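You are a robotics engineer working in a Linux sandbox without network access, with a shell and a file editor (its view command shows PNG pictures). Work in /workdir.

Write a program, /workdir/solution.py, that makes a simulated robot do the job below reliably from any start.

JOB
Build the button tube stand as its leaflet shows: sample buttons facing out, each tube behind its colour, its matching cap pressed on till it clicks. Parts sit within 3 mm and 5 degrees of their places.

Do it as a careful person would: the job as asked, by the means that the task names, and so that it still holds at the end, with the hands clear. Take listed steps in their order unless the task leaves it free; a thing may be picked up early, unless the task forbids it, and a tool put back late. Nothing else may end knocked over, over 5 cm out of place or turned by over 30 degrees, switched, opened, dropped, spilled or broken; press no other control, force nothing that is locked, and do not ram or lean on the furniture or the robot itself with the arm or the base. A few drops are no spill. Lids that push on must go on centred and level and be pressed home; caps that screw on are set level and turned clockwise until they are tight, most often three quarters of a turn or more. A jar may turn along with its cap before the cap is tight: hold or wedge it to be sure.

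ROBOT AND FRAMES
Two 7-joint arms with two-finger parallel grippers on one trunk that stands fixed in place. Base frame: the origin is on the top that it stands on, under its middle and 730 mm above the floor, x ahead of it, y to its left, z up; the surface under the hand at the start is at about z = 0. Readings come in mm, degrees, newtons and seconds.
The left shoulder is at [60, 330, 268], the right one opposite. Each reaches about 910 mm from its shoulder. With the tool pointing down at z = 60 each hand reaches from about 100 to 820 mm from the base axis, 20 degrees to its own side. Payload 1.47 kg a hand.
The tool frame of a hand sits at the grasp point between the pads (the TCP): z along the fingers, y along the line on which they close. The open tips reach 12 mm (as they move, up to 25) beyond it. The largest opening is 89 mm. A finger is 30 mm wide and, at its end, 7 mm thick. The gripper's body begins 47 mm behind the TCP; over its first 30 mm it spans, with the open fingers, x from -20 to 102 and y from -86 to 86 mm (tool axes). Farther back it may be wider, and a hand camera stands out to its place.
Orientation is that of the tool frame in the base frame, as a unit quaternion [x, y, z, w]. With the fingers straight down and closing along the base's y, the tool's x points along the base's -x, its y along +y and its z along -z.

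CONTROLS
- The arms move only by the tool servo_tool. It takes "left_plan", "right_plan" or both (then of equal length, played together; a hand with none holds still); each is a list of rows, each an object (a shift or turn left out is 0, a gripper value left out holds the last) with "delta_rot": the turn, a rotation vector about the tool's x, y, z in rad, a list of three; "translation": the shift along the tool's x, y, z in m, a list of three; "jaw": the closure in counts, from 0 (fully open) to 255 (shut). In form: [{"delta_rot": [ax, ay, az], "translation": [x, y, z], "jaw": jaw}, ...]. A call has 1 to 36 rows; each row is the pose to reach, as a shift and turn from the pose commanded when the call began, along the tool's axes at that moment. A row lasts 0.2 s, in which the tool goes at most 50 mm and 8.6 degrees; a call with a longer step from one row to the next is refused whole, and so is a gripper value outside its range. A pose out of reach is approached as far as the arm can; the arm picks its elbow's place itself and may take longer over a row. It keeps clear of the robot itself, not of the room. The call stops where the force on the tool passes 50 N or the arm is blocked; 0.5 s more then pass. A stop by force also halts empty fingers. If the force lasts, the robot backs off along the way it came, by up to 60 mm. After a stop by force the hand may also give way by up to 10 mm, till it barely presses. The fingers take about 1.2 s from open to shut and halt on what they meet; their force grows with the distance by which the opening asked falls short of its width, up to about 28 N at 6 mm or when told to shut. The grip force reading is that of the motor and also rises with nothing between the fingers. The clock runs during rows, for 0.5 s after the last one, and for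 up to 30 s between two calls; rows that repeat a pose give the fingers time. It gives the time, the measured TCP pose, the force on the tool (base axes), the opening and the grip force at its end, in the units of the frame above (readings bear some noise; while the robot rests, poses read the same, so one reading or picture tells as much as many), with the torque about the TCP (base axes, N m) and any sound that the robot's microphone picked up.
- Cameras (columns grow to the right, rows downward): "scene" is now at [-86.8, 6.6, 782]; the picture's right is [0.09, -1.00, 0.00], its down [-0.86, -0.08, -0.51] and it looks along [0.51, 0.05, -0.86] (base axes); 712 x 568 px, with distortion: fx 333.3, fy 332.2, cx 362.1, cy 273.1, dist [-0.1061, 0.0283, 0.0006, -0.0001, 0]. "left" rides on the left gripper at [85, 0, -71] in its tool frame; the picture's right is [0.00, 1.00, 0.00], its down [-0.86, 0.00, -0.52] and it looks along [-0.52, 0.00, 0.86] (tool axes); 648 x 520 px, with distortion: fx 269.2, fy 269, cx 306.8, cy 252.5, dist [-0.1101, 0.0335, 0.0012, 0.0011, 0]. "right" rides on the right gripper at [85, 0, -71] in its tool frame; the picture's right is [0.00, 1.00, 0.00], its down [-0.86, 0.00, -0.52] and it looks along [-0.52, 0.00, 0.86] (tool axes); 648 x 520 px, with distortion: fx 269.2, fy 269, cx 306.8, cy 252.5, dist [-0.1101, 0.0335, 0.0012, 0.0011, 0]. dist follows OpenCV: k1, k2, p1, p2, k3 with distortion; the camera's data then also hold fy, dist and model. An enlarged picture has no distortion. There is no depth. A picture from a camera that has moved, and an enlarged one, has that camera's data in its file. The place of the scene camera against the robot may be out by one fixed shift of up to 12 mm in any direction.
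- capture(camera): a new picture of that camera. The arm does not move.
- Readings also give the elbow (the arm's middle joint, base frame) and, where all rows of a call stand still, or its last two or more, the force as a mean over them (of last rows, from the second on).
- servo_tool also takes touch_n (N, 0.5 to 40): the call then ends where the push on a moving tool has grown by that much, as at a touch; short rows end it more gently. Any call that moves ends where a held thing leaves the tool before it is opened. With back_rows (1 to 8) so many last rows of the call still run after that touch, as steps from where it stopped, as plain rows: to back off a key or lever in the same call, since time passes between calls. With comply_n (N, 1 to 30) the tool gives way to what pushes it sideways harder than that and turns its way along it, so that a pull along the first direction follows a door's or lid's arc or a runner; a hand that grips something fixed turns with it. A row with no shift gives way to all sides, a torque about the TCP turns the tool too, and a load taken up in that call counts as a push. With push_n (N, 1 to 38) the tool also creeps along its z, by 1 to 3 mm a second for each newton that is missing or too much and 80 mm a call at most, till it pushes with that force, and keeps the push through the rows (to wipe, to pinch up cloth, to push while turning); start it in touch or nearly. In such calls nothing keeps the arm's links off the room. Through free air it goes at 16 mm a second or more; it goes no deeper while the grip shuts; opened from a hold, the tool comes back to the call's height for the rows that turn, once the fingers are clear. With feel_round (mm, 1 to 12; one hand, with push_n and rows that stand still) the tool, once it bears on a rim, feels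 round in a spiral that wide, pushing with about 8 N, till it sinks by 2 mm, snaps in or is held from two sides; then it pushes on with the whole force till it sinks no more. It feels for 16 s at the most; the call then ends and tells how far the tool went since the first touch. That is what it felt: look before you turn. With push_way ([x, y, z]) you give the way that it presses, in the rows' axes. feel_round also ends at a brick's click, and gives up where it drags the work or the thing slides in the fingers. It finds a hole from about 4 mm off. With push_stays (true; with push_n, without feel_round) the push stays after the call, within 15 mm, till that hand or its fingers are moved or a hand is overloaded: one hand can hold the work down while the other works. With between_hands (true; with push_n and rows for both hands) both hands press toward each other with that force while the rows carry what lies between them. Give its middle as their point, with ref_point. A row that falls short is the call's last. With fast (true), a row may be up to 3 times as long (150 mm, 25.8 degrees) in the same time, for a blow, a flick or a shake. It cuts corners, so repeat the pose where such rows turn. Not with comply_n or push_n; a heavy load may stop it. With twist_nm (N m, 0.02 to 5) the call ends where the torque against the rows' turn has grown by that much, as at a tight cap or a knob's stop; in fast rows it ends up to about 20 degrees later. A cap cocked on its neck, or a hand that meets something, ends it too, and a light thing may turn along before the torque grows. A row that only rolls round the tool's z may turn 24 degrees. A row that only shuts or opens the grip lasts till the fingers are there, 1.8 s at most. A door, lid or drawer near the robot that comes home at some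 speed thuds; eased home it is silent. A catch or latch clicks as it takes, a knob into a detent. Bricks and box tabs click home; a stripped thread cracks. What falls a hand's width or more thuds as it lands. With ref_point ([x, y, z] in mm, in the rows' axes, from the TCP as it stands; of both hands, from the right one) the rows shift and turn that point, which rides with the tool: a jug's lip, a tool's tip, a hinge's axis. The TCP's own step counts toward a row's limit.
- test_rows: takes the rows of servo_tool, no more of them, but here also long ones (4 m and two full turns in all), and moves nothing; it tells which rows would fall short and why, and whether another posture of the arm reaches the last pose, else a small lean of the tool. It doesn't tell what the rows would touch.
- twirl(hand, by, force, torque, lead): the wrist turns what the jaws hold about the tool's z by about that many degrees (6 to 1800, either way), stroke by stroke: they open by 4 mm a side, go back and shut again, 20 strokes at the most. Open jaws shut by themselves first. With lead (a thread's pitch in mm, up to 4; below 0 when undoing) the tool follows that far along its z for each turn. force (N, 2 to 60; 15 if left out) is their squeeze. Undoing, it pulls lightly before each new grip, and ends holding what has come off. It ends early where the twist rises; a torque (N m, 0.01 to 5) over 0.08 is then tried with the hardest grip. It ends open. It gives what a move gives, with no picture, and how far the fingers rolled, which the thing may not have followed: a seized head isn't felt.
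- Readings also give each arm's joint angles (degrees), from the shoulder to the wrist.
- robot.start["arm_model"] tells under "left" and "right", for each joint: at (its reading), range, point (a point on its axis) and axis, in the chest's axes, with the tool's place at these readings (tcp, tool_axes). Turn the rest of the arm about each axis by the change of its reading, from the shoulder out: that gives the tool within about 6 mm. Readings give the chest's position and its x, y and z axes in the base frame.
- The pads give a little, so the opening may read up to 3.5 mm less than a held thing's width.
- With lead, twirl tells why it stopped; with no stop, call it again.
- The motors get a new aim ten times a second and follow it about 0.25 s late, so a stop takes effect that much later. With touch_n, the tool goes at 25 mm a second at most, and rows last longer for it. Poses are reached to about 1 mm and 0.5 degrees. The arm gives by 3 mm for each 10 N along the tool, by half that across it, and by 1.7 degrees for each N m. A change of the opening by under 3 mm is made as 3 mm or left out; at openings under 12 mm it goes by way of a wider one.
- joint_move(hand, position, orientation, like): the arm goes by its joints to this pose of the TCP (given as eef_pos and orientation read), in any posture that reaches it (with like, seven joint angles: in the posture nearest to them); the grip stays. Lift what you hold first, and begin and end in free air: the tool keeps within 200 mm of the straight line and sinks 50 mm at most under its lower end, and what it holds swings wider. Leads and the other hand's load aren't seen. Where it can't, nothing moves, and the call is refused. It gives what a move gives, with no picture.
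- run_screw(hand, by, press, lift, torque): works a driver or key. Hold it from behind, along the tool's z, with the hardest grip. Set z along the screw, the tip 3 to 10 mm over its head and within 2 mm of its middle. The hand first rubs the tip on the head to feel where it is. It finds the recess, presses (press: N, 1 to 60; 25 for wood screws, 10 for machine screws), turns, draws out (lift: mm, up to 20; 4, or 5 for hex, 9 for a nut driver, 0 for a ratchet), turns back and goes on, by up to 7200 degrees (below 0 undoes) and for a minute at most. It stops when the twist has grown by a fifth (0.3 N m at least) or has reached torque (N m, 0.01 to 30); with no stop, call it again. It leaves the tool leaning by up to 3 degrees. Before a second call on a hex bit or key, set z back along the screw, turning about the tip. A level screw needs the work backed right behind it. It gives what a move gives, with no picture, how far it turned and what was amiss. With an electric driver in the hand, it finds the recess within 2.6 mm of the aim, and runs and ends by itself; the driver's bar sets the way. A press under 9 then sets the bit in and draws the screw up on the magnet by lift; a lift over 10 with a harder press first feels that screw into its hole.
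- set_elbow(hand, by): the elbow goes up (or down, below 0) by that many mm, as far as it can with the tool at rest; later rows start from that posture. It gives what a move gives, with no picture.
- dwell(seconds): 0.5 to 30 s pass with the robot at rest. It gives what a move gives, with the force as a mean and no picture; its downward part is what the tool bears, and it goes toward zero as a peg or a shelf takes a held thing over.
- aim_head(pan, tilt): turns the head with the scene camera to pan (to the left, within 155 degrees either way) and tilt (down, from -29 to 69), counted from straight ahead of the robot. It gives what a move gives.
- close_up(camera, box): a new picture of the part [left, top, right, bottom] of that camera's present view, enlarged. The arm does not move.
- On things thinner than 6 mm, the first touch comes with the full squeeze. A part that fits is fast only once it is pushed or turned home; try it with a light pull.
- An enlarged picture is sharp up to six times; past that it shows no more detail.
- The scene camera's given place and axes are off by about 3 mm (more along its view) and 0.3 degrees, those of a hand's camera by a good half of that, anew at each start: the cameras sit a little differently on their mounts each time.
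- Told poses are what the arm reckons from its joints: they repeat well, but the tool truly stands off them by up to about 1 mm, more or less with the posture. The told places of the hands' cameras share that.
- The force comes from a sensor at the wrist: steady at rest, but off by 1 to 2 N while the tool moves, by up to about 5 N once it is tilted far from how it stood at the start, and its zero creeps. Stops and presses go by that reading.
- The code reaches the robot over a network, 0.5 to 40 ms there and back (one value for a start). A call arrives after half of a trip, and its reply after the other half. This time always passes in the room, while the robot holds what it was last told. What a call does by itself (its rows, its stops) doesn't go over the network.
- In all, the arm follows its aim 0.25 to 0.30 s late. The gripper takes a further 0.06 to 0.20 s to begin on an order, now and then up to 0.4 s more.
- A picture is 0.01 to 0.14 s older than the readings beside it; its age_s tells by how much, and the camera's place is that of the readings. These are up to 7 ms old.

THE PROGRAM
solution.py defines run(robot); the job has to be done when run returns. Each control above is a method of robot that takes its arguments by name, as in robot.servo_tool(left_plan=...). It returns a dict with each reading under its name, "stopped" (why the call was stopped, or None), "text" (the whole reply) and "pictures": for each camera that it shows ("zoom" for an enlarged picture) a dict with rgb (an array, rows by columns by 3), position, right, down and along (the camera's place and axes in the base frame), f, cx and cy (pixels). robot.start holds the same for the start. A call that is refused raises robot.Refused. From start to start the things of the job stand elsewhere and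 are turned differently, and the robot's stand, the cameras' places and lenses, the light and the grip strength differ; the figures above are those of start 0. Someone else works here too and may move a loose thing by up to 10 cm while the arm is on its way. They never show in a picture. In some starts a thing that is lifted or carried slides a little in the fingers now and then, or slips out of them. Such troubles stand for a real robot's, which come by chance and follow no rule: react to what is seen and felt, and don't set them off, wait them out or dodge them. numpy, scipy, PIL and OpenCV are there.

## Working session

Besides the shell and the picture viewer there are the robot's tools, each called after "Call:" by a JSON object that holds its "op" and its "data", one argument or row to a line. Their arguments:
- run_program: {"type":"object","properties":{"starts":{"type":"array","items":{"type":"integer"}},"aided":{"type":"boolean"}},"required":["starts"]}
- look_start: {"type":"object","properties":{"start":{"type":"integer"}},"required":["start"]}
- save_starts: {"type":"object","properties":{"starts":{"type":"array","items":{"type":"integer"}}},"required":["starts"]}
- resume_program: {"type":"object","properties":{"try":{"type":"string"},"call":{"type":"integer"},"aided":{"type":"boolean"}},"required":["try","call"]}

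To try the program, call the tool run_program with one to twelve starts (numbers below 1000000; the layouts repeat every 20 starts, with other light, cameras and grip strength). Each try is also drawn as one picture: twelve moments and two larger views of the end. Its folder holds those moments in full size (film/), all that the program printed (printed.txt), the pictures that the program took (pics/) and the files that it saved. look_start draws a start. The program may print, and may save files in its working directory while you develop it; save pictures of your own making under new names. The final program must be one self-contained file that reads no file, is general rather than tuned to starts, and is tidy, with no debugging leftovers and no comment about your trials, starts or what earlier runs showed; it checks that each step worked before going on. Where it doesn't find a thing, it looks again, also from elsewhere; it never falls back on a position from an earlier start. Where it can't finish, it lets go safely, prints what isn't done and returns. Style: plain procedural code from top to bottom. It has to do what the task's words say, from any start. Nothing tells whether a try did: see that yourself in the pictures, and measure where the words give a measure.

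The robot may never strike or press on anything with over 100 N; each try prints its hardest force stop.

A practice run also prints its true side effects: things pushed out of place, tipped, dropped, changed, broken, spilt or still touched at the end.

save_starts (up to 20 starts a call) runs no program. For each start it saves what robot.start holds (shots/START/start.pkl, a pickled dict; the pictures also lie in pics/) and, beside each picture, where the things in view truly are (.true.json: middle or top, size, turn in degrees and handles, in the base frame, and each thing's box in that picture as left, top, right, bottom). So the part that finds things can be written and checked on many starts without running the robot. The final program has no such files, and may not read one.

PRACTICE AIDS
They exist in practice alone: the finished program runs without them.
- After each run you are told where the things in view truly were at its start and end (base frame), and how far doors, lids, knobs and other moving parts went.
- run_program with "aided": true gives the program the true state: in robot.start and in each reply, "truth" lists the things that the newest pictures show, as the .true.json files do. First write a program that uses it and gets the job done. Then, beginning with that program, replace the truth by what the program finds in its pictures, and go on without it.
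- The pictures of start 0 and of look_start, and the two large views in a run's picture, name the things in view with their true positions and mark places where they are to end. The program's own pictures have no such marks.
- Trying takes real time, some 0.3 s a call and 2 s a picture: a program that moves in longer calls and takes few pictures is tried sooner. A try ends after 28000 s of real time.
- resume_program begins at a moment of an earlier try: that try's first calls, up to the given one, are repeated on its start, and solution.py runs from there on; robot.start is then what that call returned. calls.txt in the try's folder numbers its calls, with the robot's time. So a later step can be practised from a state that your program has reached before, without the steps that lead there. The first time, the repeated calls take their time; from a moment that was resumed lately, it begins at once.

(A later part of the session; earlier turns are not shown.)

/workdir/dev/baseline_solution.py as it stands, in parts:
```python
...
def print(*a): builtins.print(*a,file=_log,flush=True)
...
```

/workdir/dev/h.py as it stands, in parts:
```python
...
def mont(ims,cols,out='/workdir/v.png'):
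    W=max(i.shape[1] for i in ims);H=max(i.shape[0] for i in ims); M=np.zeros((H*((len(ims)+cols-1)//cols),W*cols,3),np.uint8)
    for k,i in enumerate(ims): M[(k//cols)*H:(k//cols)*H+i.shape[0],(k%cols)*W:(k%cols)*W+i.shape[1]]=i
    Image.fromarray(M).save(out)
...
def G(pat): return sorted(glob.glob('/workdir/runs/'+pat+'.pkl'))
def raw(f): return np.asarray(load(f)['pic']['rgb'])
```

```bash
cd /workdir && cat src/p6_pick.py src/p7_place.py src/p8_run.py
```

```text
# ---------------------------------------------------------------- taking a part

def obstacles(job, part):
    return np.vstack([carry_points(other.pose, outside(other.kind)) for other in job.parts if other is not part])


def clearance(tool, opening, points):
    """How far the hand stays from the points, on its way in along its fingers too."""
    local = (points - tool[:3, 3]) @ tool[:3, :3]
    x, y, z = local[:, 0], np.abs(local[:, 1]), local[:, 2]
    return min(np.linalg.norm(np.maximum(0, [np.maximum(xs[0] - x, x - xs[1]), y - ys[1], z - zs[1]]), axis=0).min()
               for xs, ys, zs in hand_blocks(opening))


def lowest_point(tool, opening):
    corners = [(x, side * y, z) for block in hand_blocks(opening) for x, y, z in product(*block) for side in (1, -1)]
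    return carry_points(tool, corners)[:, 2].min()


def top_grips(kind):
    """The tool's poses, in the part's frame, in which the part can be set into the stand."""
    return [pose_at(HANDLING[kind].point, downward(heading)) for heading in HANDLING[kind].headings]


def best_grip(job, part, grips, width, opening):
    """The grip that is clearest of the neighbours, the mat and the leaflet behind the kit, or None."""
    points = obstacles(job, part)
    points = points[np.linalg.norm(points - part.pose[:3, 3], axis=1) < 300]
    leaflet = [(job.back + 0.58 * z, part.pose[1, 3] + y, z) for y in range(-150, 151, 15) for z in range(0, 261, 13)]
    ranked = []
    for grip in grips:
        tool = part.pose @ grip
        off_heading = abs(heading_of(tool) - 180) - 90
        if lean(tool, -1) < 55 and off_heading < 20 and lowest_point(tool, width) > MAT + 0.5:
            room = clearance(tool, opening, np.vstack([points, (0, 0, -1000)]))
            merit = min(room, 10) + min(clearance(tool, opening, np.array(leaflet)), 10) / 3
            merit -= max(off_heading, 0) / 4 + lean(tool, -1) / 10 + abs(heading_of(tool) - 90) / 100
            merit -= 6 * sum(gap(tool, other)[0] < 10 and gap(tool, other)[1] < 25 for other in part.failed_grips)
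            ranked.append((merit, grip))
    return max(ranked, key=lambda entry: entry[0])[1] if ranked else None


def close_on(job, hand, part, grip, width):
    """Shuts the fingers on a part; True if they hold something of its width."""
    short = (np.linalg.inv(part.pose @ grip) @ tool_of(job, hand))[2, 3]
    set_jaws(job, hand, 0)
    if abs(width_of(job, hand) - width) > 3.5:
        return False
    held = np.linalg.inv(grip @ pose_at((0, 0, short)))
    job.hold = SimpleNamespace(hand=hand, part=part, pose=held, width=width)
    return True


def pick(job, part, hand, grip, width, opening):
    """Looks at the part once more from close by and grips it; True if it is in the hand."""
    back = pose_at((0, 0, -HOVER))
    if not travel(job, hand, part.pose @ grip @ back, opening):
        part.failed_grips.append(part.pose @ grip)
        return False
    pose, score = track(part, job.parts, [look(job, hand)])
    if score < SEEN[part.kind] or gap(pose, part.pose)[0] > 10:
        return False
    part.pose = pose
    move(job, hand, pose @ grip @ back)
    if move(job, hand, pose @ grip, touch_n=6) and close_on(job, hand, part, grip, width):
        return True
    part.failed_grips.append(pose @ grip)
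    set_jaws(job, hand, opening)
    move(job, hand, pose @ grip @ back)
    return False


def take(job, part):
    """Gets a part into a hand, in a grip in which it can be set in."""
    handling = HANDLING[part.kind]
    grip = best_grip(job, part, top_grips(part.kind), handling.width, handling.opening)
    if grip is None:
        return False
    hand = hand_for(part.pose, seat_of(job, part))
    return pick(job, part, hand, grip, handling.width, handling.opening)


# ---------------------------------------------------------------- setting a part in

def seat_of(job, part):
    """Where the part belongs: on the base, in the plate's hole or on its tube, as these stand."""
    return part.carrier.pose @ np.linalg.inv(part.carrier.seat) @ part.seat


def still_held(job):
    """Keeps the held part's pose up to date, and notes when it has slipped out."""
    hold = job.hold
    hold.part.pose = tool_of(job, hold.hand) @ hold.pose
    if "left the tool" in (job.now["stopped"] or ""):
        command(job, "dwell", seconds=1)
    if abs(width_of(job, hold.hand) - hold.width) > 3.5:
        job.hold = None
    return job.hold is not None


def carry(job, pose, mover=move, **options):
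    """Takes the held part to that pose; True if it got there and is still held."""
    arrived = mover(job, job.hold.hand, pose @ np.linalg.inv(job.hold.pose), **options)
    return still_held(job) and arrived


def carrying_height(job, part, start, end):
    """The height at which the part passes over all that stands near the way between two poses."""
    points = obstacles(job, part)
    start, way = start[:2, 3], (end - start)[:2, 3]
    along = np.clip((points[:, :2] - start) @ way / (way @ way + 1), 0, 1)
    near = np.linalg.norm(points[:, :2] - start - along[:, None] * way, axis=1) < max(SIZES[part.kind][:2]) / 2 + 25
    below = -(outside(part.kind) @ part.pose[2, :3]).min()
    return np.max(points[near, 2], initial=MAT + 22) + 11 + max(below, SIZES[part.kind][2] / 2)


def turned_seat(job, part):
    """The part's seat, turned as the part's shape allows so that the hand has an easy heading."""
    if part.kind == "strip":
        return seat_of(job, part)
    wanted = heading_of(job.base.pose) % 180 + 90 if part.kind in ROUND else heading_of(job.aims[job.hold.hand])
    wanted = wanted - 180 if part.kind in ROUND and wanted > 225 else wanted
    turns = np.arange(0, 360, 2) if part.kind in ROUND else (0, 180)
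    seats = [seat_of(job, part) @ pose_at(rotation=spin("z", turn)) for turn in turns]
    return min(seats, key=lambda seat: abs(heading_of(seat @ np.linalg.inv(job.hold.pose)) - wanted))


def bring(job, part):
    """Lifts the held part and takes it beside its seat, over the free mat as far as may be."""
    seat, axes = turned_seat(job, part), job.base.pose[:3, :3]
    beside = shifted(seat, axes @ (*HANDLING[part.kind].aside, 0))
    stops = [shifted(beside, axes @ (62, 0, 0))] * (part.kind in ROUND) + [beside]
    height = max(carrying_height(job, part, start, end) for start, end in zip([part.pose] + stops, stops))
    height = max(height, seat[2, 3] + HANDLING[part.kind].depth + 8)
    if not carry(job, at_height(part.pose, height), step=20):
        return False
    if gap(part.pose, seat)[1] > 120:
        tool = pose_at(job.aims[job.hold.hand][:3, 3], downward(180))
        stops.insert(0, tool @ job.hold.pose)
    return all(carry(job, at_height(stop, height), step=30) for stop in stops)


def measure_hold(job, view):
    """Measures how the part sits between the fingers, which centre it but may let it slide."""
    part, axes = job.hold.part, view.tool[:3, :3]
    expected = view.tool @ job.hold.pose
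    likes = [likeness(view, part.colour)]
    steady = fit(model(part.kind), expected, [view], [], [1.5, 0.1, 0.3, 0.05, 0.2, 0.05], axes)
    turn = 1.5 if part.kind in LONG else 4
    slid, score = best_match(part.kind, steady[None], [view], likes, [3, 0, 5, 0, turn, 0], axes)
    if score > scores_of(part.kind, steady[None], [view], likes)[0] + 0.15:
        steady = fit(model(part.kind), slid, [view], [], [3, 0.1, 3, 0.05, 3, 0.05], axes)
    part.pose = steady
    job.hold.pose = np.linalg.inv(view.tool) @ steady


def measure_stand(job, view, part):
    """Measures where the stand is, and the tube if the part is a cap; False if it is not seen."""
    frame = job.plate if job.plate.seated else job.base
    pose, score = track(frame, job.parts, [view], 1.5)
    if score < SEEN[frame.kind]:
        return False
    change = pose @ np.linalg.inv(frame.pose)
    for other in job.parts:
        if other.seated:
            other.pose = change @ other.pose
    if part.kind == "cap":
        tube = part.carrier
        tube.pose = fit(model("tube"), seat_of(job, tube), [view], solids_of(job.parts, tube), [1, 1, 0, 0, 0, 0])
    return True


def feel_round(job, width):
    hand = job.hold.hand
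    play(job, hand, [{}] * 2, job.aims[hand], push_n=8, feel_round=width)
    return still_held(job)


def lower_into(job, part, seat):
    """Lowers the held part by touch, feeling round wherever it meets a rim; True if it got home."""
    for _ in range(3):
        carry(job, at_height(job.aims[job.hold.hand] @ job.hold.pose, seat[2, 3] - 3), step=20, touch_n=5)
        if job.hold and part.pose[2, 3] > seat[2, 3] + HOME[part.kind]:
            feel_round(job, 4)
        if not job.hold or part.pose[2, 3] < seat[2, 3] + HOME[part.kind]:
            return job.hold is not None
    return False


def hook_in_strip(job, strip, seat):
    """Dips one corner of the strip into the groove, slides it to the groove's end and levels the strip."""
    end = np.sign(job.hold.pose[0, 1])
    corner = pose_at((0, 140 * end, -22))

    def strip_at(side, along, up, pitch):
        return seat @ corner @ pose_at((side, along * end, up), spin("x", -pitch * end)) @ np.linalg.inv(corner)

    if not carry(job, strip_at(0, -3.5, 22, 3), settle, step=15):
        return False
    if not carry(job, strip_at(0, -3.5, 6, 3), step=20, touch_n=4) and not (job.hold and feel_round(job, 3)):
        return False
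    side = (np.linalg.inv(seat) @ strip.pose)[0, 3]
    for pose, force in ((strip_at(side, 1.3, 4, 3), 6), (strip_at(side, 0.5, 2, 0), 8)):
        if job.hold:
            carry(job, pose, touch_n=force)
    return job.hold is not None


def press_cap(job):
    """Presses the held cap till it clicks, and takes the load off again."""
    hand = job.hold.hand
    resting = job.aims[hand]
    if "snap" not in job.heard:
        move(job, hand, shifted(resting, (0, 0, -13)), 20, touch_n=22)
    if job.now[hand + "_wrist_force"][2] > 6:
        move(job, hand, shifted(job.aims[hand], (0, 0, 3)))


def press_with_tips(job, hand, cap):
    """Presses on top of a cap with the shut fingers."""
    above = at_height(pose_at(cap.pose[:3, 3], job.aims[hand][:3, :3]), TRAVEL)
    move(job, hand, above, opening=0)
    move(job, hand, at_height(above, cap.pose[2, 3] + 18), 20, touch_n=32)
    move(job, hand, above, 20)


def let_go(job):
    hold, job.hold = job.hold, None
    set_jaws(job, hold.hand, 15 if hold.part.kind == "strip" else hold.width + 14)
    move(job, hold.hand, job.aims[hold.hand] @ pose_at((0, 0, -HOVER - 10)), 20)


def set_in(job, part):
    """Sets the held part into its seat and lets go of it; True if it went home."""
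    hand = job.hold.hand
    for _ in range(3):
        if not bring(job, part):
            return False
        view = look(job, hand)
        measure_hold(job, view)
        if not measure_stand(job, view, part):
            return False
        seat, job.heard = turned_seat(job, part), ""
        if part.kind == "strip":
            ready = carry(job, at_height(seat, part.pose[2, 3])) and hook_in_strip(job, part, seat)
        else:
            ready = carry(job, at_height(seat, part.pose[2, 3]), settle)
        if ready and lower_into(job, part, seat):
            if part.kind == "cap":
                press_cap(job)
            let_go(job)
            part.pose = seat
            if part.kind == "cap" and "snap" not in job.heard:
                press_with_tips(job, hand, part)
            return True
        if not job.hold:
            return False
    return False


def put_back(job):
    """Sets the held part down, by touch, where it first stood."""
    part = job.hold.part
    home = pose_at(part.home[:3, 3], level_axes(part.pose))
    height = carrying_height(job, part, part.pose, home)
    if carry(job, at_height(part.pose, height), step=20):
        carry(job, at_height(home, height), step=30)
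    if job.hold:
        carry(job, at_height(part.pose, home[2, 3] - 15), step=20, touch_n=5)
    if job.hold:
        let_go(job)


# ---------------------------------------------------------------- the job

FOUND = {"base": 0.3, "end": 0.2, "plate": 0.3, "strip": 0.3, "tube": 0.12, "cap": 0.2}
SEEN = {"base": 0.1, "end": 0.1, "plate": 0.1, "strip": 0.1, "tube": 0.08, "cap": 0.1}
HOME = {"end": 2.5, "plate": 2.5, "strip": 2.5, "tube": 3, "cap": 4.3}


def new_part(name, kind, colour, seat, carrier):
    """A part with its seat in the base's frame, and the part that carries it there."""
    return SimpleNamespace(name=name, kind=kind, colour=colour, seat=pose_at(seat), carrier=carrier,
                           pose=None, home=None, seated=carrier is None, failed_grips=[])


def new_job(robot):
    base = new_part("base", "base", "brown", (0, 0, 0), None)
    ends = [new_part("end piece", "end", "brown", (12, y, 35), base) for y in (153, -153)]
    plate = new_part("holed plate", "plate", "brown", (12, 0, 57), base)
    strip = new_part("sample strip", "strip", "white", (-34, 0, 20), base)
    tubes = [new_part(colour + " tube", "tube", colour, (12, 0, 43), plate) for colour in COLOURS]
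    caps = [new_part(tube.colour + " cap", "cap", tube.colour, (12, 0, 86), tube) for tube in tubes]
    job = SimpleNamespace(robot=robot, now=robot.start, heard="", hold=None, parked=set(), scene_shift=np.zeros(3),
                          base=base, ends=ends, plate=plate, strip=strip, parts=[base, *ends, plate, strip, *tubes, *caps])
    job.aims = {hand: tool_of(job, hand) for hand in SIDE}
    job.mounts = {hand: camera_mount(robot.start["pictures"][hand], job.aims[hand], width_of(job, hand)) for hand in SIDE}
    return job


def check_seated(job, part, hand):
    """Whether a picture shows the part in its seat."""
    view = look(job, hand)
    if not measure_stand(job, view, part):
        return False
    part.pose = seat_of(job, part)
    pose, score = track(part, job.parts, [view], 1)
    return True


def build_in(job, part):
    """Takes a part, sets it in and checks it; after a mishap, finds it anew and tries again."""
    for _ in range(6):
        if take(job, part):
            hand = job.hold.hand
            if set_in(job, part) and check_seated(job, part, hand):
                return True
        if job.hold:
            put_back(job)
        if not relocate(job, part):
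            return False
    return False


def run(robot):
    job = new_job(robot)
    if survey(job):
        for part in job.parts[1:]:
            part.seated = build_in(job, part)
            if not part.seated:
                break
    for hand in SIDE:
        park(job, hand)
    missing = [part.name for part in job.parts if not part.seated]
    print("Not done: " + ", ".join(missing) if missing else "The stand is built.")
```

```bash
cd /workdir && cat dev/wrap.py dev/h.py; nproc; free -g; ls runs; ls
```

```text
# ======== dev wrapper
import pickle as _pk, builtins as _bi, time as _tm, traceback as _tb
np.set_printoptions(precision=2,suppress=True,linewidth=220)
_log=open('log.txt','w'); _D={'n':0,'T':{},'job':None,'tag':''}
def _p(*a): _bi.print(*a,file=_log,flush=True)
def _e(p): return Rotation.from_matrix(p[:3,:3]).as_euler('xyz',degrees=True)
def _tn(part): return {'base':'tube stand base','plate':'holed plate','strip':'sample strip','end':'end piece','tube':part.colour+' button tube','cap':part.colour+' tube cap'}[part.kind]
def _truth(part,pose=None):
    pose=part.pose if pose is None else pose
    L=[t for t in _D.get('truth',[]) if t['name']==_tn(part)]
    if not L or pose is None: return None
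    return min(L,key=lambda t:np.linalg.norm(pose[:3,3]-t['centre']))
def _err(part,pose=None):
    pose=part.pose if pose is None else pose
    t=_truth(part,pose)
    if t is None: return 'no truth'
    c=carry_points(pose,(-2,0,0)) if part.kind=='strip' else pose[:3,3]
    return f"err {c-t['centre']} yaw {(_e(pose)[2]-t['yaw'])%180-90 if part.kind not in ROUND else 0:.2f} tilt {lean(pose):.1f}/{t['tilt']}"
_command=command
def command(job,control,**a):
    _D['job']=job
    try: r=_command(job,control,**a)
    except Exception as x: _p('   REFUSED',control,str(x)[:300]); raise
    _D['calls']=_D.get('calls',0)+1
    if 'truth' in r and control in('capture','close_up'): _D['truth']=r['truth']
    if control in('capture','close_up'):
        _D['n']+=1; pic=dict(list(r['pictures'].values())[0]); cam=a['camera']
        who=[f.name for f in _tb.extract_stack()][-5:-1]; who=[w for w in who if w not in('look','overview','look_down','g','run','build_in','take')][-1]
        st={k:v for k,v in vars(job).items() if k not in('robot','scene','now')}
        st['now']={k:v for k,v in job.now.items() if k not in('pictures','text','truth','arm_model')}
        name=f"{_D['n']:03d}_{_D['tag']}_{who}_{cam}"
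        _pk.dump({'pic':pic,'cam':cam,'job':st,'truth':r.get('truth'),'part':_D.get('index')},open(name+'.pkl','wb')); _p('   pic',_D['calls'],name)
    elif 'left_eef_pos' in r:
        hs=[h for h in SIDE if h+'_plan' in a or a.get('hand')==h]
        for h in hs:
            t=tool_of(job,h); o={k:v for k,v in a.items() if k in('touch_n','feel_round','push_n')}
            _p(f"  {_D['calls']} {h[0]} {r['clock']} {control[:5]} at {t[:3,3]} hd {heading_of(t):.1f} ln {lean(t,-1):.1f} F {r[h+'_wrist_force']} w {width_of(job,h)} J {np.round(r[h+'_joint angles']).astype(int)}",o or '',(r['stopped'] or '')[:70],r.get('heard',''))
    return r
def _wrap(name,after):
    f=globals()[name]
    def g(*a,**k):
        r=f(*a,**k)
        try: after(r,*a,**k)
        except Exception: _p('LOGERR',_tb.format_exc())
        return r
    globals()[name]=g
_wrap('search',lambda r,part,*a,**k:_p('   search',part.name,f'score {r[1]:.2f}',None if r[0] is None else r[0][:3,3],_err(part,r[0])))
_wrap('track',lambda r,part,*a,**k:_p('   track',part.name,f'score {r[1]:.2f} moved',(r[0]-part.pose)[:3,3],_err(part,r[0])))
_wrap('measure_hold',lambda r,job,v:_p('   hold',job.hold.part.name,job.hold.pose[:3,3],_err(job.hold.part)))
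_wrap('measure_stand',lambda r,job,v,part:_p('   stand',r,part.carrier.name,part.carrier.pose[:3,3],_err(part.carrier)))
_wrap('read_samples',lambda r,job:_p('   samples',r,getattr(job,'samples',None),'shift',job.scene_shift,job.mounts))
for _n in('take','set_in','check_seated','relocate','lower_into'): _wrap(_n,lambda r,job,part,*a,_n=_n:None if r and _n!='relocate' else _p('   !!',_n,part.name,r))
_wrap('feel_round',lambda r,job,w:_p('   RIM',_D['tag']))
_build_in=build_in
def build_in(job,part):
    _D['tag']=part.name.replace(' ','_'); _D['index']=[p is part for p in job.parts].index(True); _p('==',part.name)
    return _build_in(job,part)
_run=run
def run(robot):
    try: _run(robot)
    except Exception: _p('CRASH',_tb.format_exc()); raise
    _D['tag']='final'; job=_D['job']; command(job,'close_up',camera='scene',box=[float(v) for v in np.r_[project(job.scene,job.base.pose[:3,3])-[110,80],project(job.scene,job.base.pose[:3,3])+[110,50]]])
import pickle,glob,sys,time,json,os,re
src=''.join(open(f).read() for f in sorted(glob.glob('/workdir/src/p*.py')))
exec(compile(src,'/tmp/all.py','exec')); open('/tmp/all.py','w').write(src)
from PIL import Image
np.set_printoptions(precision=2,suppress=True,linewidth=200)
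def load(f): return pickle.load(open(f,'rb'))
def start(s): return load(f'/workdir/shots/{s}/start.pkl')
def tool_in(st,h): return pose_at(st[h+'_eef_pos'],Rotation.from_quat(st[h+'_orientation']).as_matrix())
def draw(view,items,scale=1,box=None):
    im=np.clip(view.rgb,0,255).astype(np.uint8); im=cv2.resize(im,None,fx=scale,fy=scale,interpolation=cv2.INTER_CUBIC)
    for shape,pose,*o in items:
        P,a,off,w,_=edge_offsets(shape,pose,view,(o[0] if o else []),1.0)
        for u in (project(view,P)+.5)*scale-.5: cv2.circle(im,tuple(int(v) for v in np.rint(u*8)),8,(0,255,0),-1,cv2.LINE_AA,3)
    if box is not None: im=im[box[1]*scale:box[3]*scale,box[0]*scale:box[2]*scale]
    return im
def mont(ims,cols,out='/workdir/v.png'):
    W=max(i.shape[1] for i in ims);H=max(i.shape[0] for i in ims); M=np.zeros((H*((len(ims)+cols-1)//cols),W*cols,3),np.uint8)
    for k,i in enumerate(ims): M[(k//cols)*H:(k//cols)*H+i.shape[0],(k%cols)*W:(k%cols)*W+i.shape[1]]=i
    Image.fromarray(M).save(out)
def eul(p): return Rotation.from_matrix(p[:3,:3]).as_euler('xyz',degrees=True)
def finger_mount(v,opening):
    v.hand=[]
    sh=block_model(hand_blocks(opening)[:1],1.5)
    P,w,a,b,o=np.moveaxis(sh.edges,1,0); e=CAMERA_PLACE-P
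    keep=(((a*e).sum(1)>0)!=((b*e).sum(1)>0))&(P[:,2]>-4); sh.edges=sh.edges[keep]
    p=fit(sh,v.tool,[v],[],[3,3,3,0,0,0],v.tool[:3,:3],reaches=(5,4,3,2,1.2,.8))
    return CAMERA_PLACE-(p[:3,3]-v.tool[:3,3])@v.tool[:3,:3]
_m={}
BIAS=np.array([.7,0,-1.3])
def mounts(s):
    if s not in _m:
        st=start(s); _m[s]={h:finger_mount(view_of(st['pictures'][h],tool_in(st,h),opening=st[h+'_gripper_width']),st[h+'_gripper_width'])+BIAS for h in SIDE}
    return _m[s]
def snum(f): return int(re.search(r'start(\d+)',f)[1])
def pview(f,cal=True):
    p=load(f)
    if p['cam']=='scene': v=view_of(p)
    else: v=view_of(p,pose_at(p['tcp'],p['R']),mounts(snum(f))[p['cam']] if cal else CAMERA_PLACE,p['width'])
    v.truth=p.get('truth'); v.cam=p['cam']; v.width=p.get('width'); return v
def tpose(t): return pose_at(t['centre'],spin('z',t['yaw']+90))
def files(k,runs='01[12]'): return sorted(glob.glob(f'/workdir/runs/{runs}_start*/*{k}*.pkl'))
def rec(f):
    d=load(f); j=SimpleNamespace(**d['job']); cam=d['cam']
    if cam=='scene': v=view_of(d['pic']); v.eye+=j.scene_shift
    else: v=view_of(d['pic'],tool_of(j,cam),j.mounts[cam],width_of(j,cam))
    v.cam=cam; j.truth=d['truth'] or []; j.part=None if d['part'] is None else j.parts[d['part']]
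    return j,v
def tn(part): return {'base':'tube stand base','plate':'holed plate','strip':'sample strip','end':'end piece','tube':part.colour+' button tube','cap':part.colour+' tube cap'}[part.kind]
def tru(j,part,pose=None):
    pose=part.pose if pose is None else pose
    L=[t for t in j.truth if t['name']==tn(part)]
    return min(L,key=lambda t:np.linalg.norm(pose[:3,3]-t['centre'])) if L else None
def G(pat): return sorted(glob.glob('/workdir/runs/'+pat+'.pkl'))
def raw(f): return np.asarray(load(f)['pic']['rgb'])
2
               total        used        free      shared  buff/cache   available
Mem:               3           0           3           0           0           3
Swap:              0           0           0
002_start0
003_start6
004_start0
005_start0
006_start0
007_start0
008_start0
009_start0
011_start1
011_start10
011_start6
012_start11
012_start12
012_start13
012_start14
012_start15
012_start2
012_start3
012_start4
012_start5
012_start7
012_start8
012_start9
013_start0
014_start16
014_start17
__pycache__
all_scene.png
dev
mk.sh
pics
runs
shots
solution.py
src
start0
v.png
v1.png
v2.png
```

```bash
cd /workdir && cat dev/baseline_solution.py | head -300
```

```text
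import numpy as np, pickle, time
from scipy.spatial.transform import Rotation as Rot
from PIL import Image
R0=np.diag([-1.,1.,-1.])
S={}
def down(yaw): return Rot.from_euler('z',yaw,degrees=True).as_matrix()@R0
def pose(h):
    r=S['now']; return np.array(r[h+'_eef_pos'],float), Rot.from_quat(r[h+'_orientation']).as_matrix()
def call(name,**k):
    r=getattr(S['robot'],name)(**k)
    if 'left_eef_pos' in r: S['now']=r
    return r
def move(h,p,Rm=None,step=40,jaw=None,hold=0,**k):
    p0,Ra=pose(h)
    if Rm is None: Rm=Ra
    if np.isscalar(Rm): Rm=down(Rm)
    d=Ra.T@(np.array(p,float)-p0); w=Rot.from_matrix(Ra.T@Rm).as_rotvec()
    n=int(max(1,np.ceil(np.linalg.norm(d)/step),np.ceil(np.degrees(np.linalg.norm(w))/8)))
    rows=[{'translation':list(d*min(i+1,n)/n/1000),'delta_rot':list(w*min(i+1,n)/n)} for i in range(n+hold)]
    if jaw is not None: rows[0]['jaw']=jaw
    r=call('servo_tool',**{h+'_plan':rows},**k)
    show(h,p)
    return r
def show(h,p=None):
    r=S['now']; q,Rm=pose(h)
    e=Rot.from_matrix(Rm@R0.T).as_euler('xyz',degrees=True)
    print(h,'t',r['clock'],'goal',None if p is None else np.round(p,1),'at',q,np.round(e,2),'F',r[h+'_wrist_force'],'M',r[h+'_moment'],'w',r[h+'_gripper_width'],r[h+'_grasp_force'],'J',r[h+'_joint angles'],'stop',r['stopped'],{k:v for k,v in r.items() if 'sound' in k or 'heard' in k})
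def jaw(h,j,n=1):
    r=call('servo_tool',**{h+'_plan':[{'jaw':j}]*n}); show(h); return r
def snap(cam,name,box=None):
    r=call('capture',camera=cam) if box is None else call('close_up',camera=cam,box=[float(b) for b in box])
    p=dict(r['pictures'][cam if box is None else 'zoom'])
    if cam!='scene': p['tcp'],p['R']=pose(cam); p['width']=S['now'][cam+'_gripper_width']
    p['cam']=cam
    pickle.dump(p,open(name+'.pkl','wb')); Image.fromarray(p['rgb']).save(name+'.png')
    return p
def jmove(h,p,yaw):
    s=1 if h=='left' else -1
    j1=-s*np.degrees(np.arctan2(p[1]-s*330,p[0]-60))
    j7=(j1-180+s*yaw+180)%360-180
    r=call('joint_move',hand=h,position=[float(v) for v in p],orientation=list(Rot.from_matrix(down(yaw)).as_quat()),like=[j1,-15,0,110,0,80,j7])
    show(h,p); return r
def init(robot):
    S['robot']=robot; S['now']=robot.start
import builtins
_log=open('log.txt','w')
def print(*a): builtins.print(*a,file=_log,flush=True)
np.set_printoptions(precision=2,suppress=True,linewidth=200)
def proj_cam(h,P):
    p,Rm=pose(h); q=(np.array(P,float)-p)@Rm-np.array([85,0,-71.]); A=np.array([[0,1,0],[-.856,0,-.5171],[-.5171,0,.856]]); q=A@q
    x,y=q[:2]/q[2]; r=x*x+y*y; g=1-.1101*r+.0335*r*r
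    return np.array([269.2*x*g+306.8,269*y*g+252.5])
def zoom(h,name,P,w):
    u,v=proj_cam(h,P); u=np.clip(u,w/2,648-w/2); v=np.clip(v,w*.4,520-w*.4)
    return snap(h,name,[u-w/2,v-w*.4,u+w/2,v+w*.4])
def natural(h,p,yaw):
    s=1 if h=='left' else -1
    j1=-s*np.degrees(np.arctan2(p[1]-s*330,p[0]-60)); r=np.hypot(p[1]-s*330,p[0]-60)-76; z=p[2]+246.7-268.2
    L1,L2=np.hypot(52.5,293),np.hypot(77.5,342.5); D=np.hypot(r,z)
    d1=np.arctan2(r,z)-np.arccos(np.clip((L1*L1+D*D-L2*L2)/(2*L1*D),-1,1)); bend=np.arccos(np.clip((D*D-L1*L1-L2*L2)/(2*L1*L2),-1,1))
    j2=np.degrees(d1-np.arctan2(52.5,293)); j4=np.degrees(d1+bend+np.arctan2(77.5,342.5))-j2
    return [float(v) for v in [j1,j2,0,j4,0,180-j2-j4,(j1+s*yaw)%360-180]]
def jmove(h,p,yaw):
    q=natural(h,p,yaw); print('like',np.round(q))
    r=call('joint_move',hand=h,position=[float(v) for v in p],orientation=list(Rot.from_matrix(down(yaw)).as_quat()),like=q)
    show(h,p); return r
def show(h,p=None):
    r=S['now']; q,Rm=pose(h)
    e=Rot.from_matrix(Rm@R0.T).as_euler('xyz',degrees=True)
    print(h[0],r['clock'],'' if p is None else np.round(p,1),'at',q,np.round(e,2),'F',r[h+'_wrist_force'],'M',r[h+'_moment'],'w',r[h+'_gripper_width'],r[h+'_grasp_force'],'J',np.round(r[h+'_joint angles']).astype(int),'E',np.round(r[h+'_elbow']).astype(int),r['stopped'] or '',{k:v for k,v in r.items() if k not in S['robot'].start and 'allow' not in k and 'mean' not in k and 'stopped' not in k} or '')
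def cnt(w): return int(round(np.interp(w,[0,26,46.7,68.1,88.8],[255,180,120,60,0])))
def yaw_of(h):
    R=pose(h)[1]; return np.degrees(np.arctan2(-R[1,0],-R[0,0]))%360
def exact(h,p,yaw,tol=.35,n=6):
    for i in range(n):
        q,Rm=pose(h); e=np.array(p,float)-q
        if np.abs(e[:2]).max()<tol: return
        move(h,q+e*[1,1,0]+[0,0,e[2]],yaw)
def full(r): print('   TEXT:',' | '.join(l for l in r['text'].split('\n') if not l.startswith(('left','right','chest','head','clock','truth')) )[:500])
def truth_old(h,name):
    r=call('capture',camera='scene'); print([ (t['name'],t['centre'],t['yaw'],t['tilt']) for t in r['truth'] if name in t['name']] if isinstance(r['truth'],list) else r['truth'])
def truth(h,name):
    r=call('capture',camera=h); print([ (t['name'],t['centre'],t['yaw'],t['tilt']) for t in r['truth'] if name in t['name']])
ORDER=['blue','purple','pink','orange','black','white','teal']
SEAT={'orange':120,'pink':80,'purple':40,'blue':0,'teal':-40,'white':-80,'black':-120}
W={}
NP=[0]
def rz(a): return Rot.from_euler('z',a,degrees=True).as_matrix()
def learn(T):
    for t in T:
        n=t['name']
        if n=='end piece':
            k=[k for k in('end0','end1') if k in W]
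            d=[np.linalg.norm(np.array(W[q]['centre'])-t['centre']) for q in k]
            n=k[int(np.argmin(d))] if k and (min(d)<200 or len(k)==2) else 'end%d'%len(k)
        if n in W and np.linalg.norm(np.array(W[n]['centre'])-t['centre'])>5 and n!=S.get('busy') and W[n]['centre'][2]<60: print('   !! moved',n,W[n]['centre'],'->',t['centre'],t['yaw'],t['tilt'])
        W[n]=t
def pic(cam,name,P=None,w=0):
    if P is None: r=call('capture',camera=cam); p=dict(r['pictures'][cam])
    else:
        if cam=='scene': box=P
        else:
            u,v=proj_cam(cam,P); u=np.clip(u,w/2,648-w/2); v=np.clip(v,w*.4,520-w*.4); box=[u-w/2,v-w*.4,u+w/2,v+w*.4]
        r=call('close_up',camera=cam,box=[float(b) for b in box]); p=dict(r['pictures']['zoom'])
    learn(r['truth']); S['seen']=[t['name'] for t in r['truth']]+['end0','end1']
    if cam!='scene': p['tcp'],p['R']=pose(cam); p['width']=S['now'][cam+'_gripper_width']
    p['cam']=cam; p['truth']={k:dict(v) for k,v in W.items()}; NP[0]+=1
    pickle.dump(p,open(f'{NP[0]:03d}_{name}.pkl','wb'))
    return p
def C(n): return np.array(W[n]['centre'],float)
def byaw(): return (W['tube stand base']['yaw']+180)%180-90
def upd():
    a,b=sorted([C('end0'),C('end1')],key=lambda c:c[1])
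    if abs(a[2]-56)<1.5 and abs(b[2]-56)<1.5:
        y=np.degrees(np.arctan2(-(b-a)[0],(b-a)[1])); W['tube stand base']={'centre':list((a+b)/2-rz(y)@[12,0,0]),'yaw':y-90,'tilt':0}
def clear(n,zg,opening):
    P=[];a=np.arange(24)*np.pi/12; ring=np.c_[np.cos(a),np.sin(a),0*a]
    for k,t in W.items():
        c=C(k)
        if k==n: continue
        if 'cap' in k: P.append(c+16.5*ring+[0,0,10])
        elif 'button' in k: P.append(c+14*ring+[0,0,45])
        elif 'plate' in k: P.append(c+np.array([[x,y,13] for x in(-26,0,26) for y in np.linspace(-172,172,30)]))
        elif 'base' in k: P.append(c*[1,1,0]+np.array([[x,y,33] for x in np.linspace(-50,50,8) for y in np.linspace(-172,172,30)]))
    P=np.vstack(P); h=opening/2; c=C(n); c[2]=zg
    boxes=[(-15,15,h+7,24),(-15,15,h+12.5,6),(-18,18,h+16,-15),(-18,18,h+30,-30),(-22,22,86,-45),(0,104,25,-45),(-45,45,86,-75)]
    best=[]
    for yaw in range(90,271,15):
        q=(P-c)@down(yaw)
        d=min(np.linalg.norm([np.maximum(0,np.maximum(x0-q[:,0],q[:,0]-x1)),np.maximum(0,abs(q[:,1])-y),np.maximum(0,q[:,2]-z)],axis=0).min() for x0,x1,y,z in boxes)
        best.append((min(d,10)-.01*(yaw-90),yaw))
    print('   clear',max(best)); return max(best)[1]
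def B(x,y,z):
    upd()
    q=C('tube stand base')+rz(byaw())@[x,y,0]; q[2]=z; return q
def park(h):
    if S.get('park'+h): return
    s=1 if h=='left' else -1
    p,_=pose(h)
    if p[2]<200: move(h,[p[0],p[1],220])
    jmove(h,[300,s*450,330],180-90*s); S['park'+h]=1
def use(pts):
    def cost(s):
        d=[np.hypot(p[0]-60,p[1]-330*s) for p in pts]; return max(max(215-q,q-640) for q in d)
    return 'left' if cost(1)<=cost(-1) else 'right'
def go(h,p,yaw,**k):
    if S.get('park'+h):
        park('left' if h=='right' else 'right'); S['park'+h]=0
        jmove(h,[p[0],p[1],max(p[2],220)],yaw)
    elif abs((yaw-yaw_of(h)))>100:
        q=pose(h)[0]
        if q[2]<195: move(h,[q[0],q[1],200])
        jmove(h,[p[0],p[1],max(p[2],200)],yaw)
    return move(h,p,yaw,**k)
def settle(h,p,yaw):
    for i in range(2):
        q,_=pose(h)
        if np.abs(q-p)[:2].max()<.45: return
        move(h,p,yaw)
def inhand(h,n,tag):
    p,R=pose(h); print('   inhand',tag,n,(C(n)-p)@R,'yaw',W[n]['yaw'],'tilt',W[n]['tilt'])
def sink(h,z,force=5):
    p,R=pose(h); d=R.T@[0,0,z-p[2]]; n=int(np.ceil(abs(z-p[2])/20))
    r=call('servo_tool',**{h+'_plan':[{'translation':list(d*(i+1)/n/1000)} for i in range(n)]},touch_n=force); show(h); return r
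def feel(h,push=8,rad=4):
    r=call('servo_tool',**{h+'_plan':[{}]*2},push_n=push,feel_round=rad); show(h); return r
def insert(h,z):
    for k in range(3):
        sink(h,z-3)
        if pose(h)[0][2]<z+2.5: return True
        print('   RIM',pose(h)[0][2]-z)
        feel(h)
        if pose(h)[0][2]<z+2.5: return True
    print('   !! NOT IN'); return False
def pick(n,pts,yawf,zg,hover,opening,width,carry,off=(0,0,0),w=260):
    for attempt in range(3):
        S['busy']=None
        h=use([C(n)]+pts); print('== pick',n,h,attempt)
        for k in range(3):
            c=C(n); yaw=yawf(h); t=c+rz(yaw-90)@off
            go(h,[t[0],t[1],max(hover,150)],yaw,jaw=cnt(opening))
            pic(h,n.replace(' ','_')+'_hover',c,w)
            if n not in S['seen']: print('   !! not in view'); pic(h,'gone'); pic('scene','gone_s',[150,150,650,450])
            if np.linalg.norm(C(n)-c)<4: break
        if W[n]['tilt']>20: print('   !! LYING',n,W[n]); pic(h,'lying'); return None
        move(h,[t[0],t[1],hover],yaw)
        r=move(h,[t[0],t[1],zg],yaw,touch_n=6)
        if pose(h)[0][2]>zg+3: print('   !! bumped'); move(h,[t[0],t[1],150],yaw); pic(h,'bump'); continue
        S['busy']=n
        r=jaw(h,255); g=pose(h)[0][2]
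        if abs(r[h+'_gripper_width']-width)>3.5:
            print('   !! missed'); jaw(h,cnt(opening)); move(h,[t[0],t[1],150],yaw); pic(h,'miss'); continue
        r=move(h,[t[0],t[1],carry],yaw,step=20)
        if lost(h,n,width,opening): continue
        return h,g,yaw
def lost(h,n,width,opening):
    r=S['now']
    if r['stopped'] or abs(r[h+'_gripper_width']-width)>3.5:
        print('   !! LOST?',n,r['stopped'],r.get('heard')); call('dwell',seconds=1); show(h); pic(h,'lost'); pic('scene','lost_s',[150,150,650,450]); print('   ',W[n])
        if abs(S['now'][h+'_gripper_width']-width)>3.5:
            jaw(h,cnt(opening)); p=pose(h)[0]; move(h,[p[0],p[1],220]); return True
    return False
def fix(h,n,nom):
    p,R=pose(h); d=(C(n)-p)@R-nom
    inhand(h,n,'at')
    if np.abs(d).max()>1.9 or W[n]['tilt']>1: print('   !! SLID',n,d,W[n]['tilt']); return R@d
    return np.zeros(3)
def leave(h,opening,z=155):
    jaw(h,cnt(opening)); p=pose(h)[0]; move(h,[p[0],p[1],z],step=20)
def run(robot):
    init(robot); learn(robot.start['truth'])
    o=C('holed plate')-[355,0,26]
    for n,c in(('tube stand base',[240,0,21]),('white tube cap',[300,-365,19]),('black tube cap',[365,-295,19])): W.setdefault(n,{'centre':list(o+c),'yaw':-90,'tilt':0})
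    park('right'); park('left')
    pic('scene','scene',[150,150,650,450])
    for s in(1,-1):
        t=o+[350,s*280,300]; h=use([t]); go(h,t,180-90*s if False else 180); pic(h,'survey')
    for e in sorted(['end0','end1'],key=lambda n:-C(n)[1]):
      for rep in range(2):
        s=np.sign(C(e)[1]-o[1])
        got=pick(e,[B(12,153*s,0)],lambda h:180+(W[e]['yaw']+180)%180-90,76,115,40,12,108,w=220)
        if not got: return
        h,g,yaw=got
        t=B(12,153*s,g+32); move(h,t,180+byaw(),step=25)
        if lost(h,e,12,40): continue
        pic(h,e+'_over',t-[0,0,60],220); t=B(12,153*s,g+32)-fix(h,e,[0,0,g-45])
        settle(h,t,180+byaw()); insert(h,t[2]-21); leave(h,40); break
    n='holed plate'
    for rep in range(2):
        got=pick(n,[B(12,0,0)],lambda h:(90 if h=='left' else 270)+(W[n]['yaw']+180)%180-90,39,80,68,52,120,w=600)
        if not got: return
        h,g,yaw=got; yaw=round(yaw/90)*90
        t=B(12,0,g+78); move(h,t,yaw+byaw(),step=25)
        if lost(h,n,52,68): continue
        pic(h,'plate_over'); t=B(12,0,g+78)-fix(h,n,[0,0,g-26])
        settle(h,t,yaw+byaw()); insert(h,t[2]-26); leave(h,68); break
    n='sample strip'
    for rep in range(2):
        got=pick(n,[B(-34,0,0)],lambda h:(90 if h=='left' else 270)+(W[n]['yaw']+180)%180-90,56,90,30,10.3,150,w=600)
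        if not got: return
        h,g,yaw=got; yaw=round(yaw/90)*90
        t=B(-36.15,0,150); move(h,t,yaw+byaw(),step=25)
        if lost(h,n,10.3,30): continue
        pic(h,'strip_over'); d=fix(h,n,[0,0,g-31]); Rl=down(yaw+byaw()); Rt=Rl@Rot.from_euler('y',-3,degrees=True).as_matrix()
        arm=np.array([140,0,g-9.])+Rl.T@d
        corner=B(-36.15,0,19)+Rl@[140,0,0]
        move(h,corner+[0,0,24]-Rl@[3,0,0]-Rt@arm,Rt,step=15); settle(h,corner+[0,0,24]-Rl@[3,0,0]-Rt@arm,Rt)
        pic(h,'strip_low')
        z=(corner+[0,0,6]-Rt@arm)[2]; sink(h,z,4)
        if pose(h)[0][2]>z+3: print('   RIM'); feel(h,6,3)
        p=pose(h)[0]; q=corner+[0,0,4]+Rl@[.7,0,0]-Rt@arm; q=q+Rl[:,1]*((p-q)@Rl[:,1]); move(h,q,Rt,touch_n=6)
        q2=corner+[0,0,2]+Rl@[.3,0,0]-Rl@arm; q2=q2+Rl[:,1]*((p-q2)@Rl[:,1]); move(h,q2,Rl,touch_n=8)
        insert(h,q2[2]-2); leave(h,15); break
    for c in ORDER:
      n=c+' button tube'
      for rep in range(2):
        got=pick(n,[B(12,SEAT[c],0)],lambda h:clear(n,100,42),100,132,42,28,210,w=260)
        if not got: break
        h,g,yaw=got
        t=B(12,SEAT[c],210); move(h,t,90+byaw(),step=30)
        if lost(h,n,28,46): continue
        t=B(12,SEAT[c],g+84); move(h,t,90+byaw())
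        pic(h,c+'_tube_over',t-[0,0,45],300); t=B(12,SEAT[c],g+84)-fix(h,n,[0,0,g-54])
        settle(h,t,90+byaw()); insert(h,t[2]-74); leave(h,42); break
    for c in ORDER:
      n=c+' tube cap'
      if c in('white','black'): continue
      if W[c+' button tube']['centre'][2]<60 or W[c+' button tube']['tilt']>10: continue
      for rep in range(2):
        got=pick(n,[B(12,SEAT[c],0)],lambda h:clear(n,35.5,44),35.5,62,44,33,155,w=200)
        if not got: break
        h,g,yaw=got
        t=B(12,SEAT[c],155); move(h,t,90+byaw(),step=30)
        if lost(h,n,33,48): continue
        pic(h,c+'_cap_over',t-[0,0,25],200); t=C(c+' button tube'); t[2]=g+110; t=t-fix(h,n,[0,0,g-19])
        move(h,t,90+byaw()); settle(h,t,90+byaw()); z=t[2]-20.7
        r=sink(h,z-3,4)
        if pose(h)[0][2]>z+3: print('   RIM'); r=feel(h,8,3)
        if 'heard' not in r: r=sink(h,pose(h)[0][2]-13,22)
        snapped='heard' in r
        p=pose(h)[0]; move(h,p+[0,0,3]) if r[h+'_wrist_force'][2]>6 else 0
        leave(h,46,165)
        if not snapped:
            print('   !! no snap'); t=C(c+' button tube'); t[2]=150; move(h,t,90+byaw(),jaw=255,hold=4); sink(h,125,32); move(h,t+[0,0,15],90+byaw())
        break
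    S['busy']=None
    p=B(12,0,260); go(h,p,180); pic(h,'final')
    park('left'); park('right'); pic('scene','final_s',[150,150,650,450])
```

```bash
cd /workdir && cat dev/t10.py dev/t11.py; ls runs/014_start16 | head -50; ls runs/012_start2 | head -100; du -sh runs; df -h /workdir | tail -1
```

```text
from h import *
F=G('014_start16/*end*pick*')+G('014_start17/*end*pick*')[:1]+G('014_start16/*strip_pick*')[:1]+G('014_start16/*black_tube_pick*')[:1]+G('014_start16/*blue_cap_pick*')[:1]
ims=[]
for f in F:
    j,v=rec(f); p=j.part; q,s=track(p,j.parts,[v]); ims.append(draw(v,[(model(p.kind),q,v.hand)],3,(210,140,410,330)))
mont(ims,3)
from h import *
F=[f for f in G('014_start1*/*set_in*')]
seen=set()
for f in F:
    j,v=rec(f); p=j.hold.part
    if (f[:28],p.name) in seen and p.kind!='end': continue
    seen.add((f[:28],p.name))
    ax=v.tool[:3,:3]; e=v.tool@j.hold.pose; out=[]
    for dz in (-8,-4,0,2,4,6,8,12):
        q=fit(model(p.kind),shifted(e,ax[:,2]*dz),[v],[],[1.5,.1,.3,.05,.2,.05],ax)
        out.append(f"{support(model(p.kind),q,[v],[],ax[:,1]):.2f}({((q-e)[:3,3]@ax)[0]:+.1f})")
    t=tru(j,p,e); print(f[-32:-4].ljust(28),*out,None if t is None else ((t['centre']-e[:3,3])@ax).round(1))
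001__find_base_scene.pkl
002__survey_scene.pkl
003__survey_left.pkl
004__survey_right.pkl
005__read_samples_scene.pkl
006_end_piece_pick_right.pkl
007_end_piece_set_in_right.pkl
008_end_piece_check_seated_right.pkl
009_end_piece_pick_right.pkl
010_end_piece_set_in_right.pkl
011_end_piece_check_seated_right.pkl
012_holed_plate_pick_right.pkl
013_holed_plate_set_in_right.pkl
014_holed_plate_check_seated_right.pkl
015_sample_strip_pick_right.pkl
016_sample_strip_set_in_right.pkl
017_sample_strip_check_seated_right.pkl
018_blue_tube_pick_left.pkl
019_blue_tube_set_in_left.pkl
020_blue_tube_check_seated_left.pkl
021_purple_tube_pick_left.pkl
022_purple_tube_set_in_left.pkl
023_purple_tube_set_in_left.pkl
024_purple_tube_check_seated_left.pkl
025_pink_tube_pick_left.pkl
026_pink_tube_set_in_left.pkl
027_pink_tube_check_seated_left.pkl
028_orange_tube_pick_left.pkl
029_orange_tube_set_in_left.pkl
030_orange_tube_check_seated_left.pkl
031_black_tube_pick_right.pkl
032_black_tube_set_in_right.pkl
033_black_tube_set_in_right.pkl
034_black_tube_set_in_right.pkl
035_black_tube_relocate_left.pkl
036_black_tube_relocate_right.pkl
037_black_tube_relocate_scene.pkl
038_black_tube_pick_right.pkl
039_black_tube_set_in_right.pkl
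040_black_tube_set_in_right.pkl
041_black_tube_set_in_right.pkl
042_black_tube_relocate_left.pkl
043_black_tube_relocate_right.pkl
044_black_tube_relocate_scene.pkl
045_black_tube_pick_right.pkl
046_black_tube_set_in_right.pkl
047_black_tube_set_in_right.pkl
048_black_tube_set_in_right.pkl
049_black_tube_relocate_left.pkl
050_black_tube_relocate_right.pkl
001_scene.pkl
002_survey.pkl
003_survey.pkl
004_end0_hover.pkl
005_end0_over.pkl
006_end1_hover.pkl
007_end1_over.pkl
008_holed_plate_hover.pkl
009_plate_over.pkl
010_sample_strip_hover.pkl
011_strip_over.pkl
012_strip_low.pkl
013_blue_button_tube_hover.pkl
014_blue_tube_over.pkl
015_purple_button_tube_hover.pkl
016_purple_tube_over.pkl
017_pink_button_tube_hover.pkl
018_pink_tube_over.pkl
019_orange_button_tube_hover.pkl
020_lost.pkl
021_lost_s.pkl
022_orange_button_tube_hover.pkl
023_orange_tube_over.pkl
024_black_button_tube_hover.pkl
025_lost.pkl
026_lost_s.pkl
027_black_button_tube_hover.pkl
028_black_tube_over.pkl
029_white_button_tube_hover.pkl
030_white_tube_over.pkl
031_teal_button_tube_hover.pkl
032_teal_tube_over.pkl
033_blue_tube_cap_hover.pkl
034_blue_cap_over.pkl
035_purple_tube_cap_hover.pkl
036_purple_cap_over.pkl
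037_pink_tube_cap_hover.pkl
038_pink_cap_over.pkl
039_orange_tube_cap_hover.pkl
040_orange_cap_over.pkl
041_teal_tube_cap_hover.pkl
042_teal_cap_over.pkl
043_final.pkl
044_final_s.pkl
calls.txt
film
film.png
log.txt
pics
printed.txt
solution.py
1.3G	runs
/dev/vda        252G  2.9G   79G   4% /
```

```bash
cd /workdir/dev && cat > t12.py <<'E'
from h import *
F=G('014_start16/007*')+G('014_start16/008*')+G('014_start16/019*')+G('014_start16/020*')+G('014_start17/*relocate*')[:2]
mont([raw(f) for f in F],3)
print(F)
E
python t12.py; ls ../runs/014_start17
```

```text
['/workdir/runs/014_start16/007_end_piece_set_in_right.pkl', '/workdir/runs/014_start16/008_end_piece_check_seated_right.pkl', '/workdir/runs/014_start16/019_blue_tube_set_in_left.pkl', '/workdir/runs/014_start16/020_blue_tube_check_seated_left.pkl', '/workdir/runs/014_start17/007_end_piece_relocate_left.pkl', '/workdir/runs/014_start17/008_end_piece_relocate_left.pkl']
001__find_base_scene.pkl
002__survey_scene.pkl
003__survey_left.pkl
004__survey_right.pkl
005__read_samples_scene.pkl
006_end_piece_pick_left.pkl
007_end_piece_relocate_left.pkl
008_end_piece_relocate_left.pkl
009_end_piece_relocate_scene.pkl
010_end_piece_pick_left.pkl
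011_end_piece_relocate_left.pkl
012_end_piece_relocate_right.pkl
013_end_piece_relocate_scene.pkl
014_end_piece_pick_left.pkl
015_end_piece_relocate_left.pkl
016_end_piece_relocate_right.pkl
017_end_piece_relocate_scene.pkl
018_end_piece_pick_left.pkl
019_end_piece_relocate_left.pkl
020_end_piece_relocate_right.pkl
021_end_piece_relocate_scene.pkl
022_end_piece_pick_left.pkl
023_end_piece_relocate_left.pkl
024_end_piece_relocate_right.pkl
025_end_piece_relocate_scene.pkl
026_end_piece_pick_left.pkl
027_end_piece_relocate_left.pkl
028_end_piece_relocate_right.pkl
029_end_piece_relocate_scene.pkl
030_final_<module>_scene.pkl
calls.txt
film
film.png
log.txt
pics
printed.txt
solution.py
```

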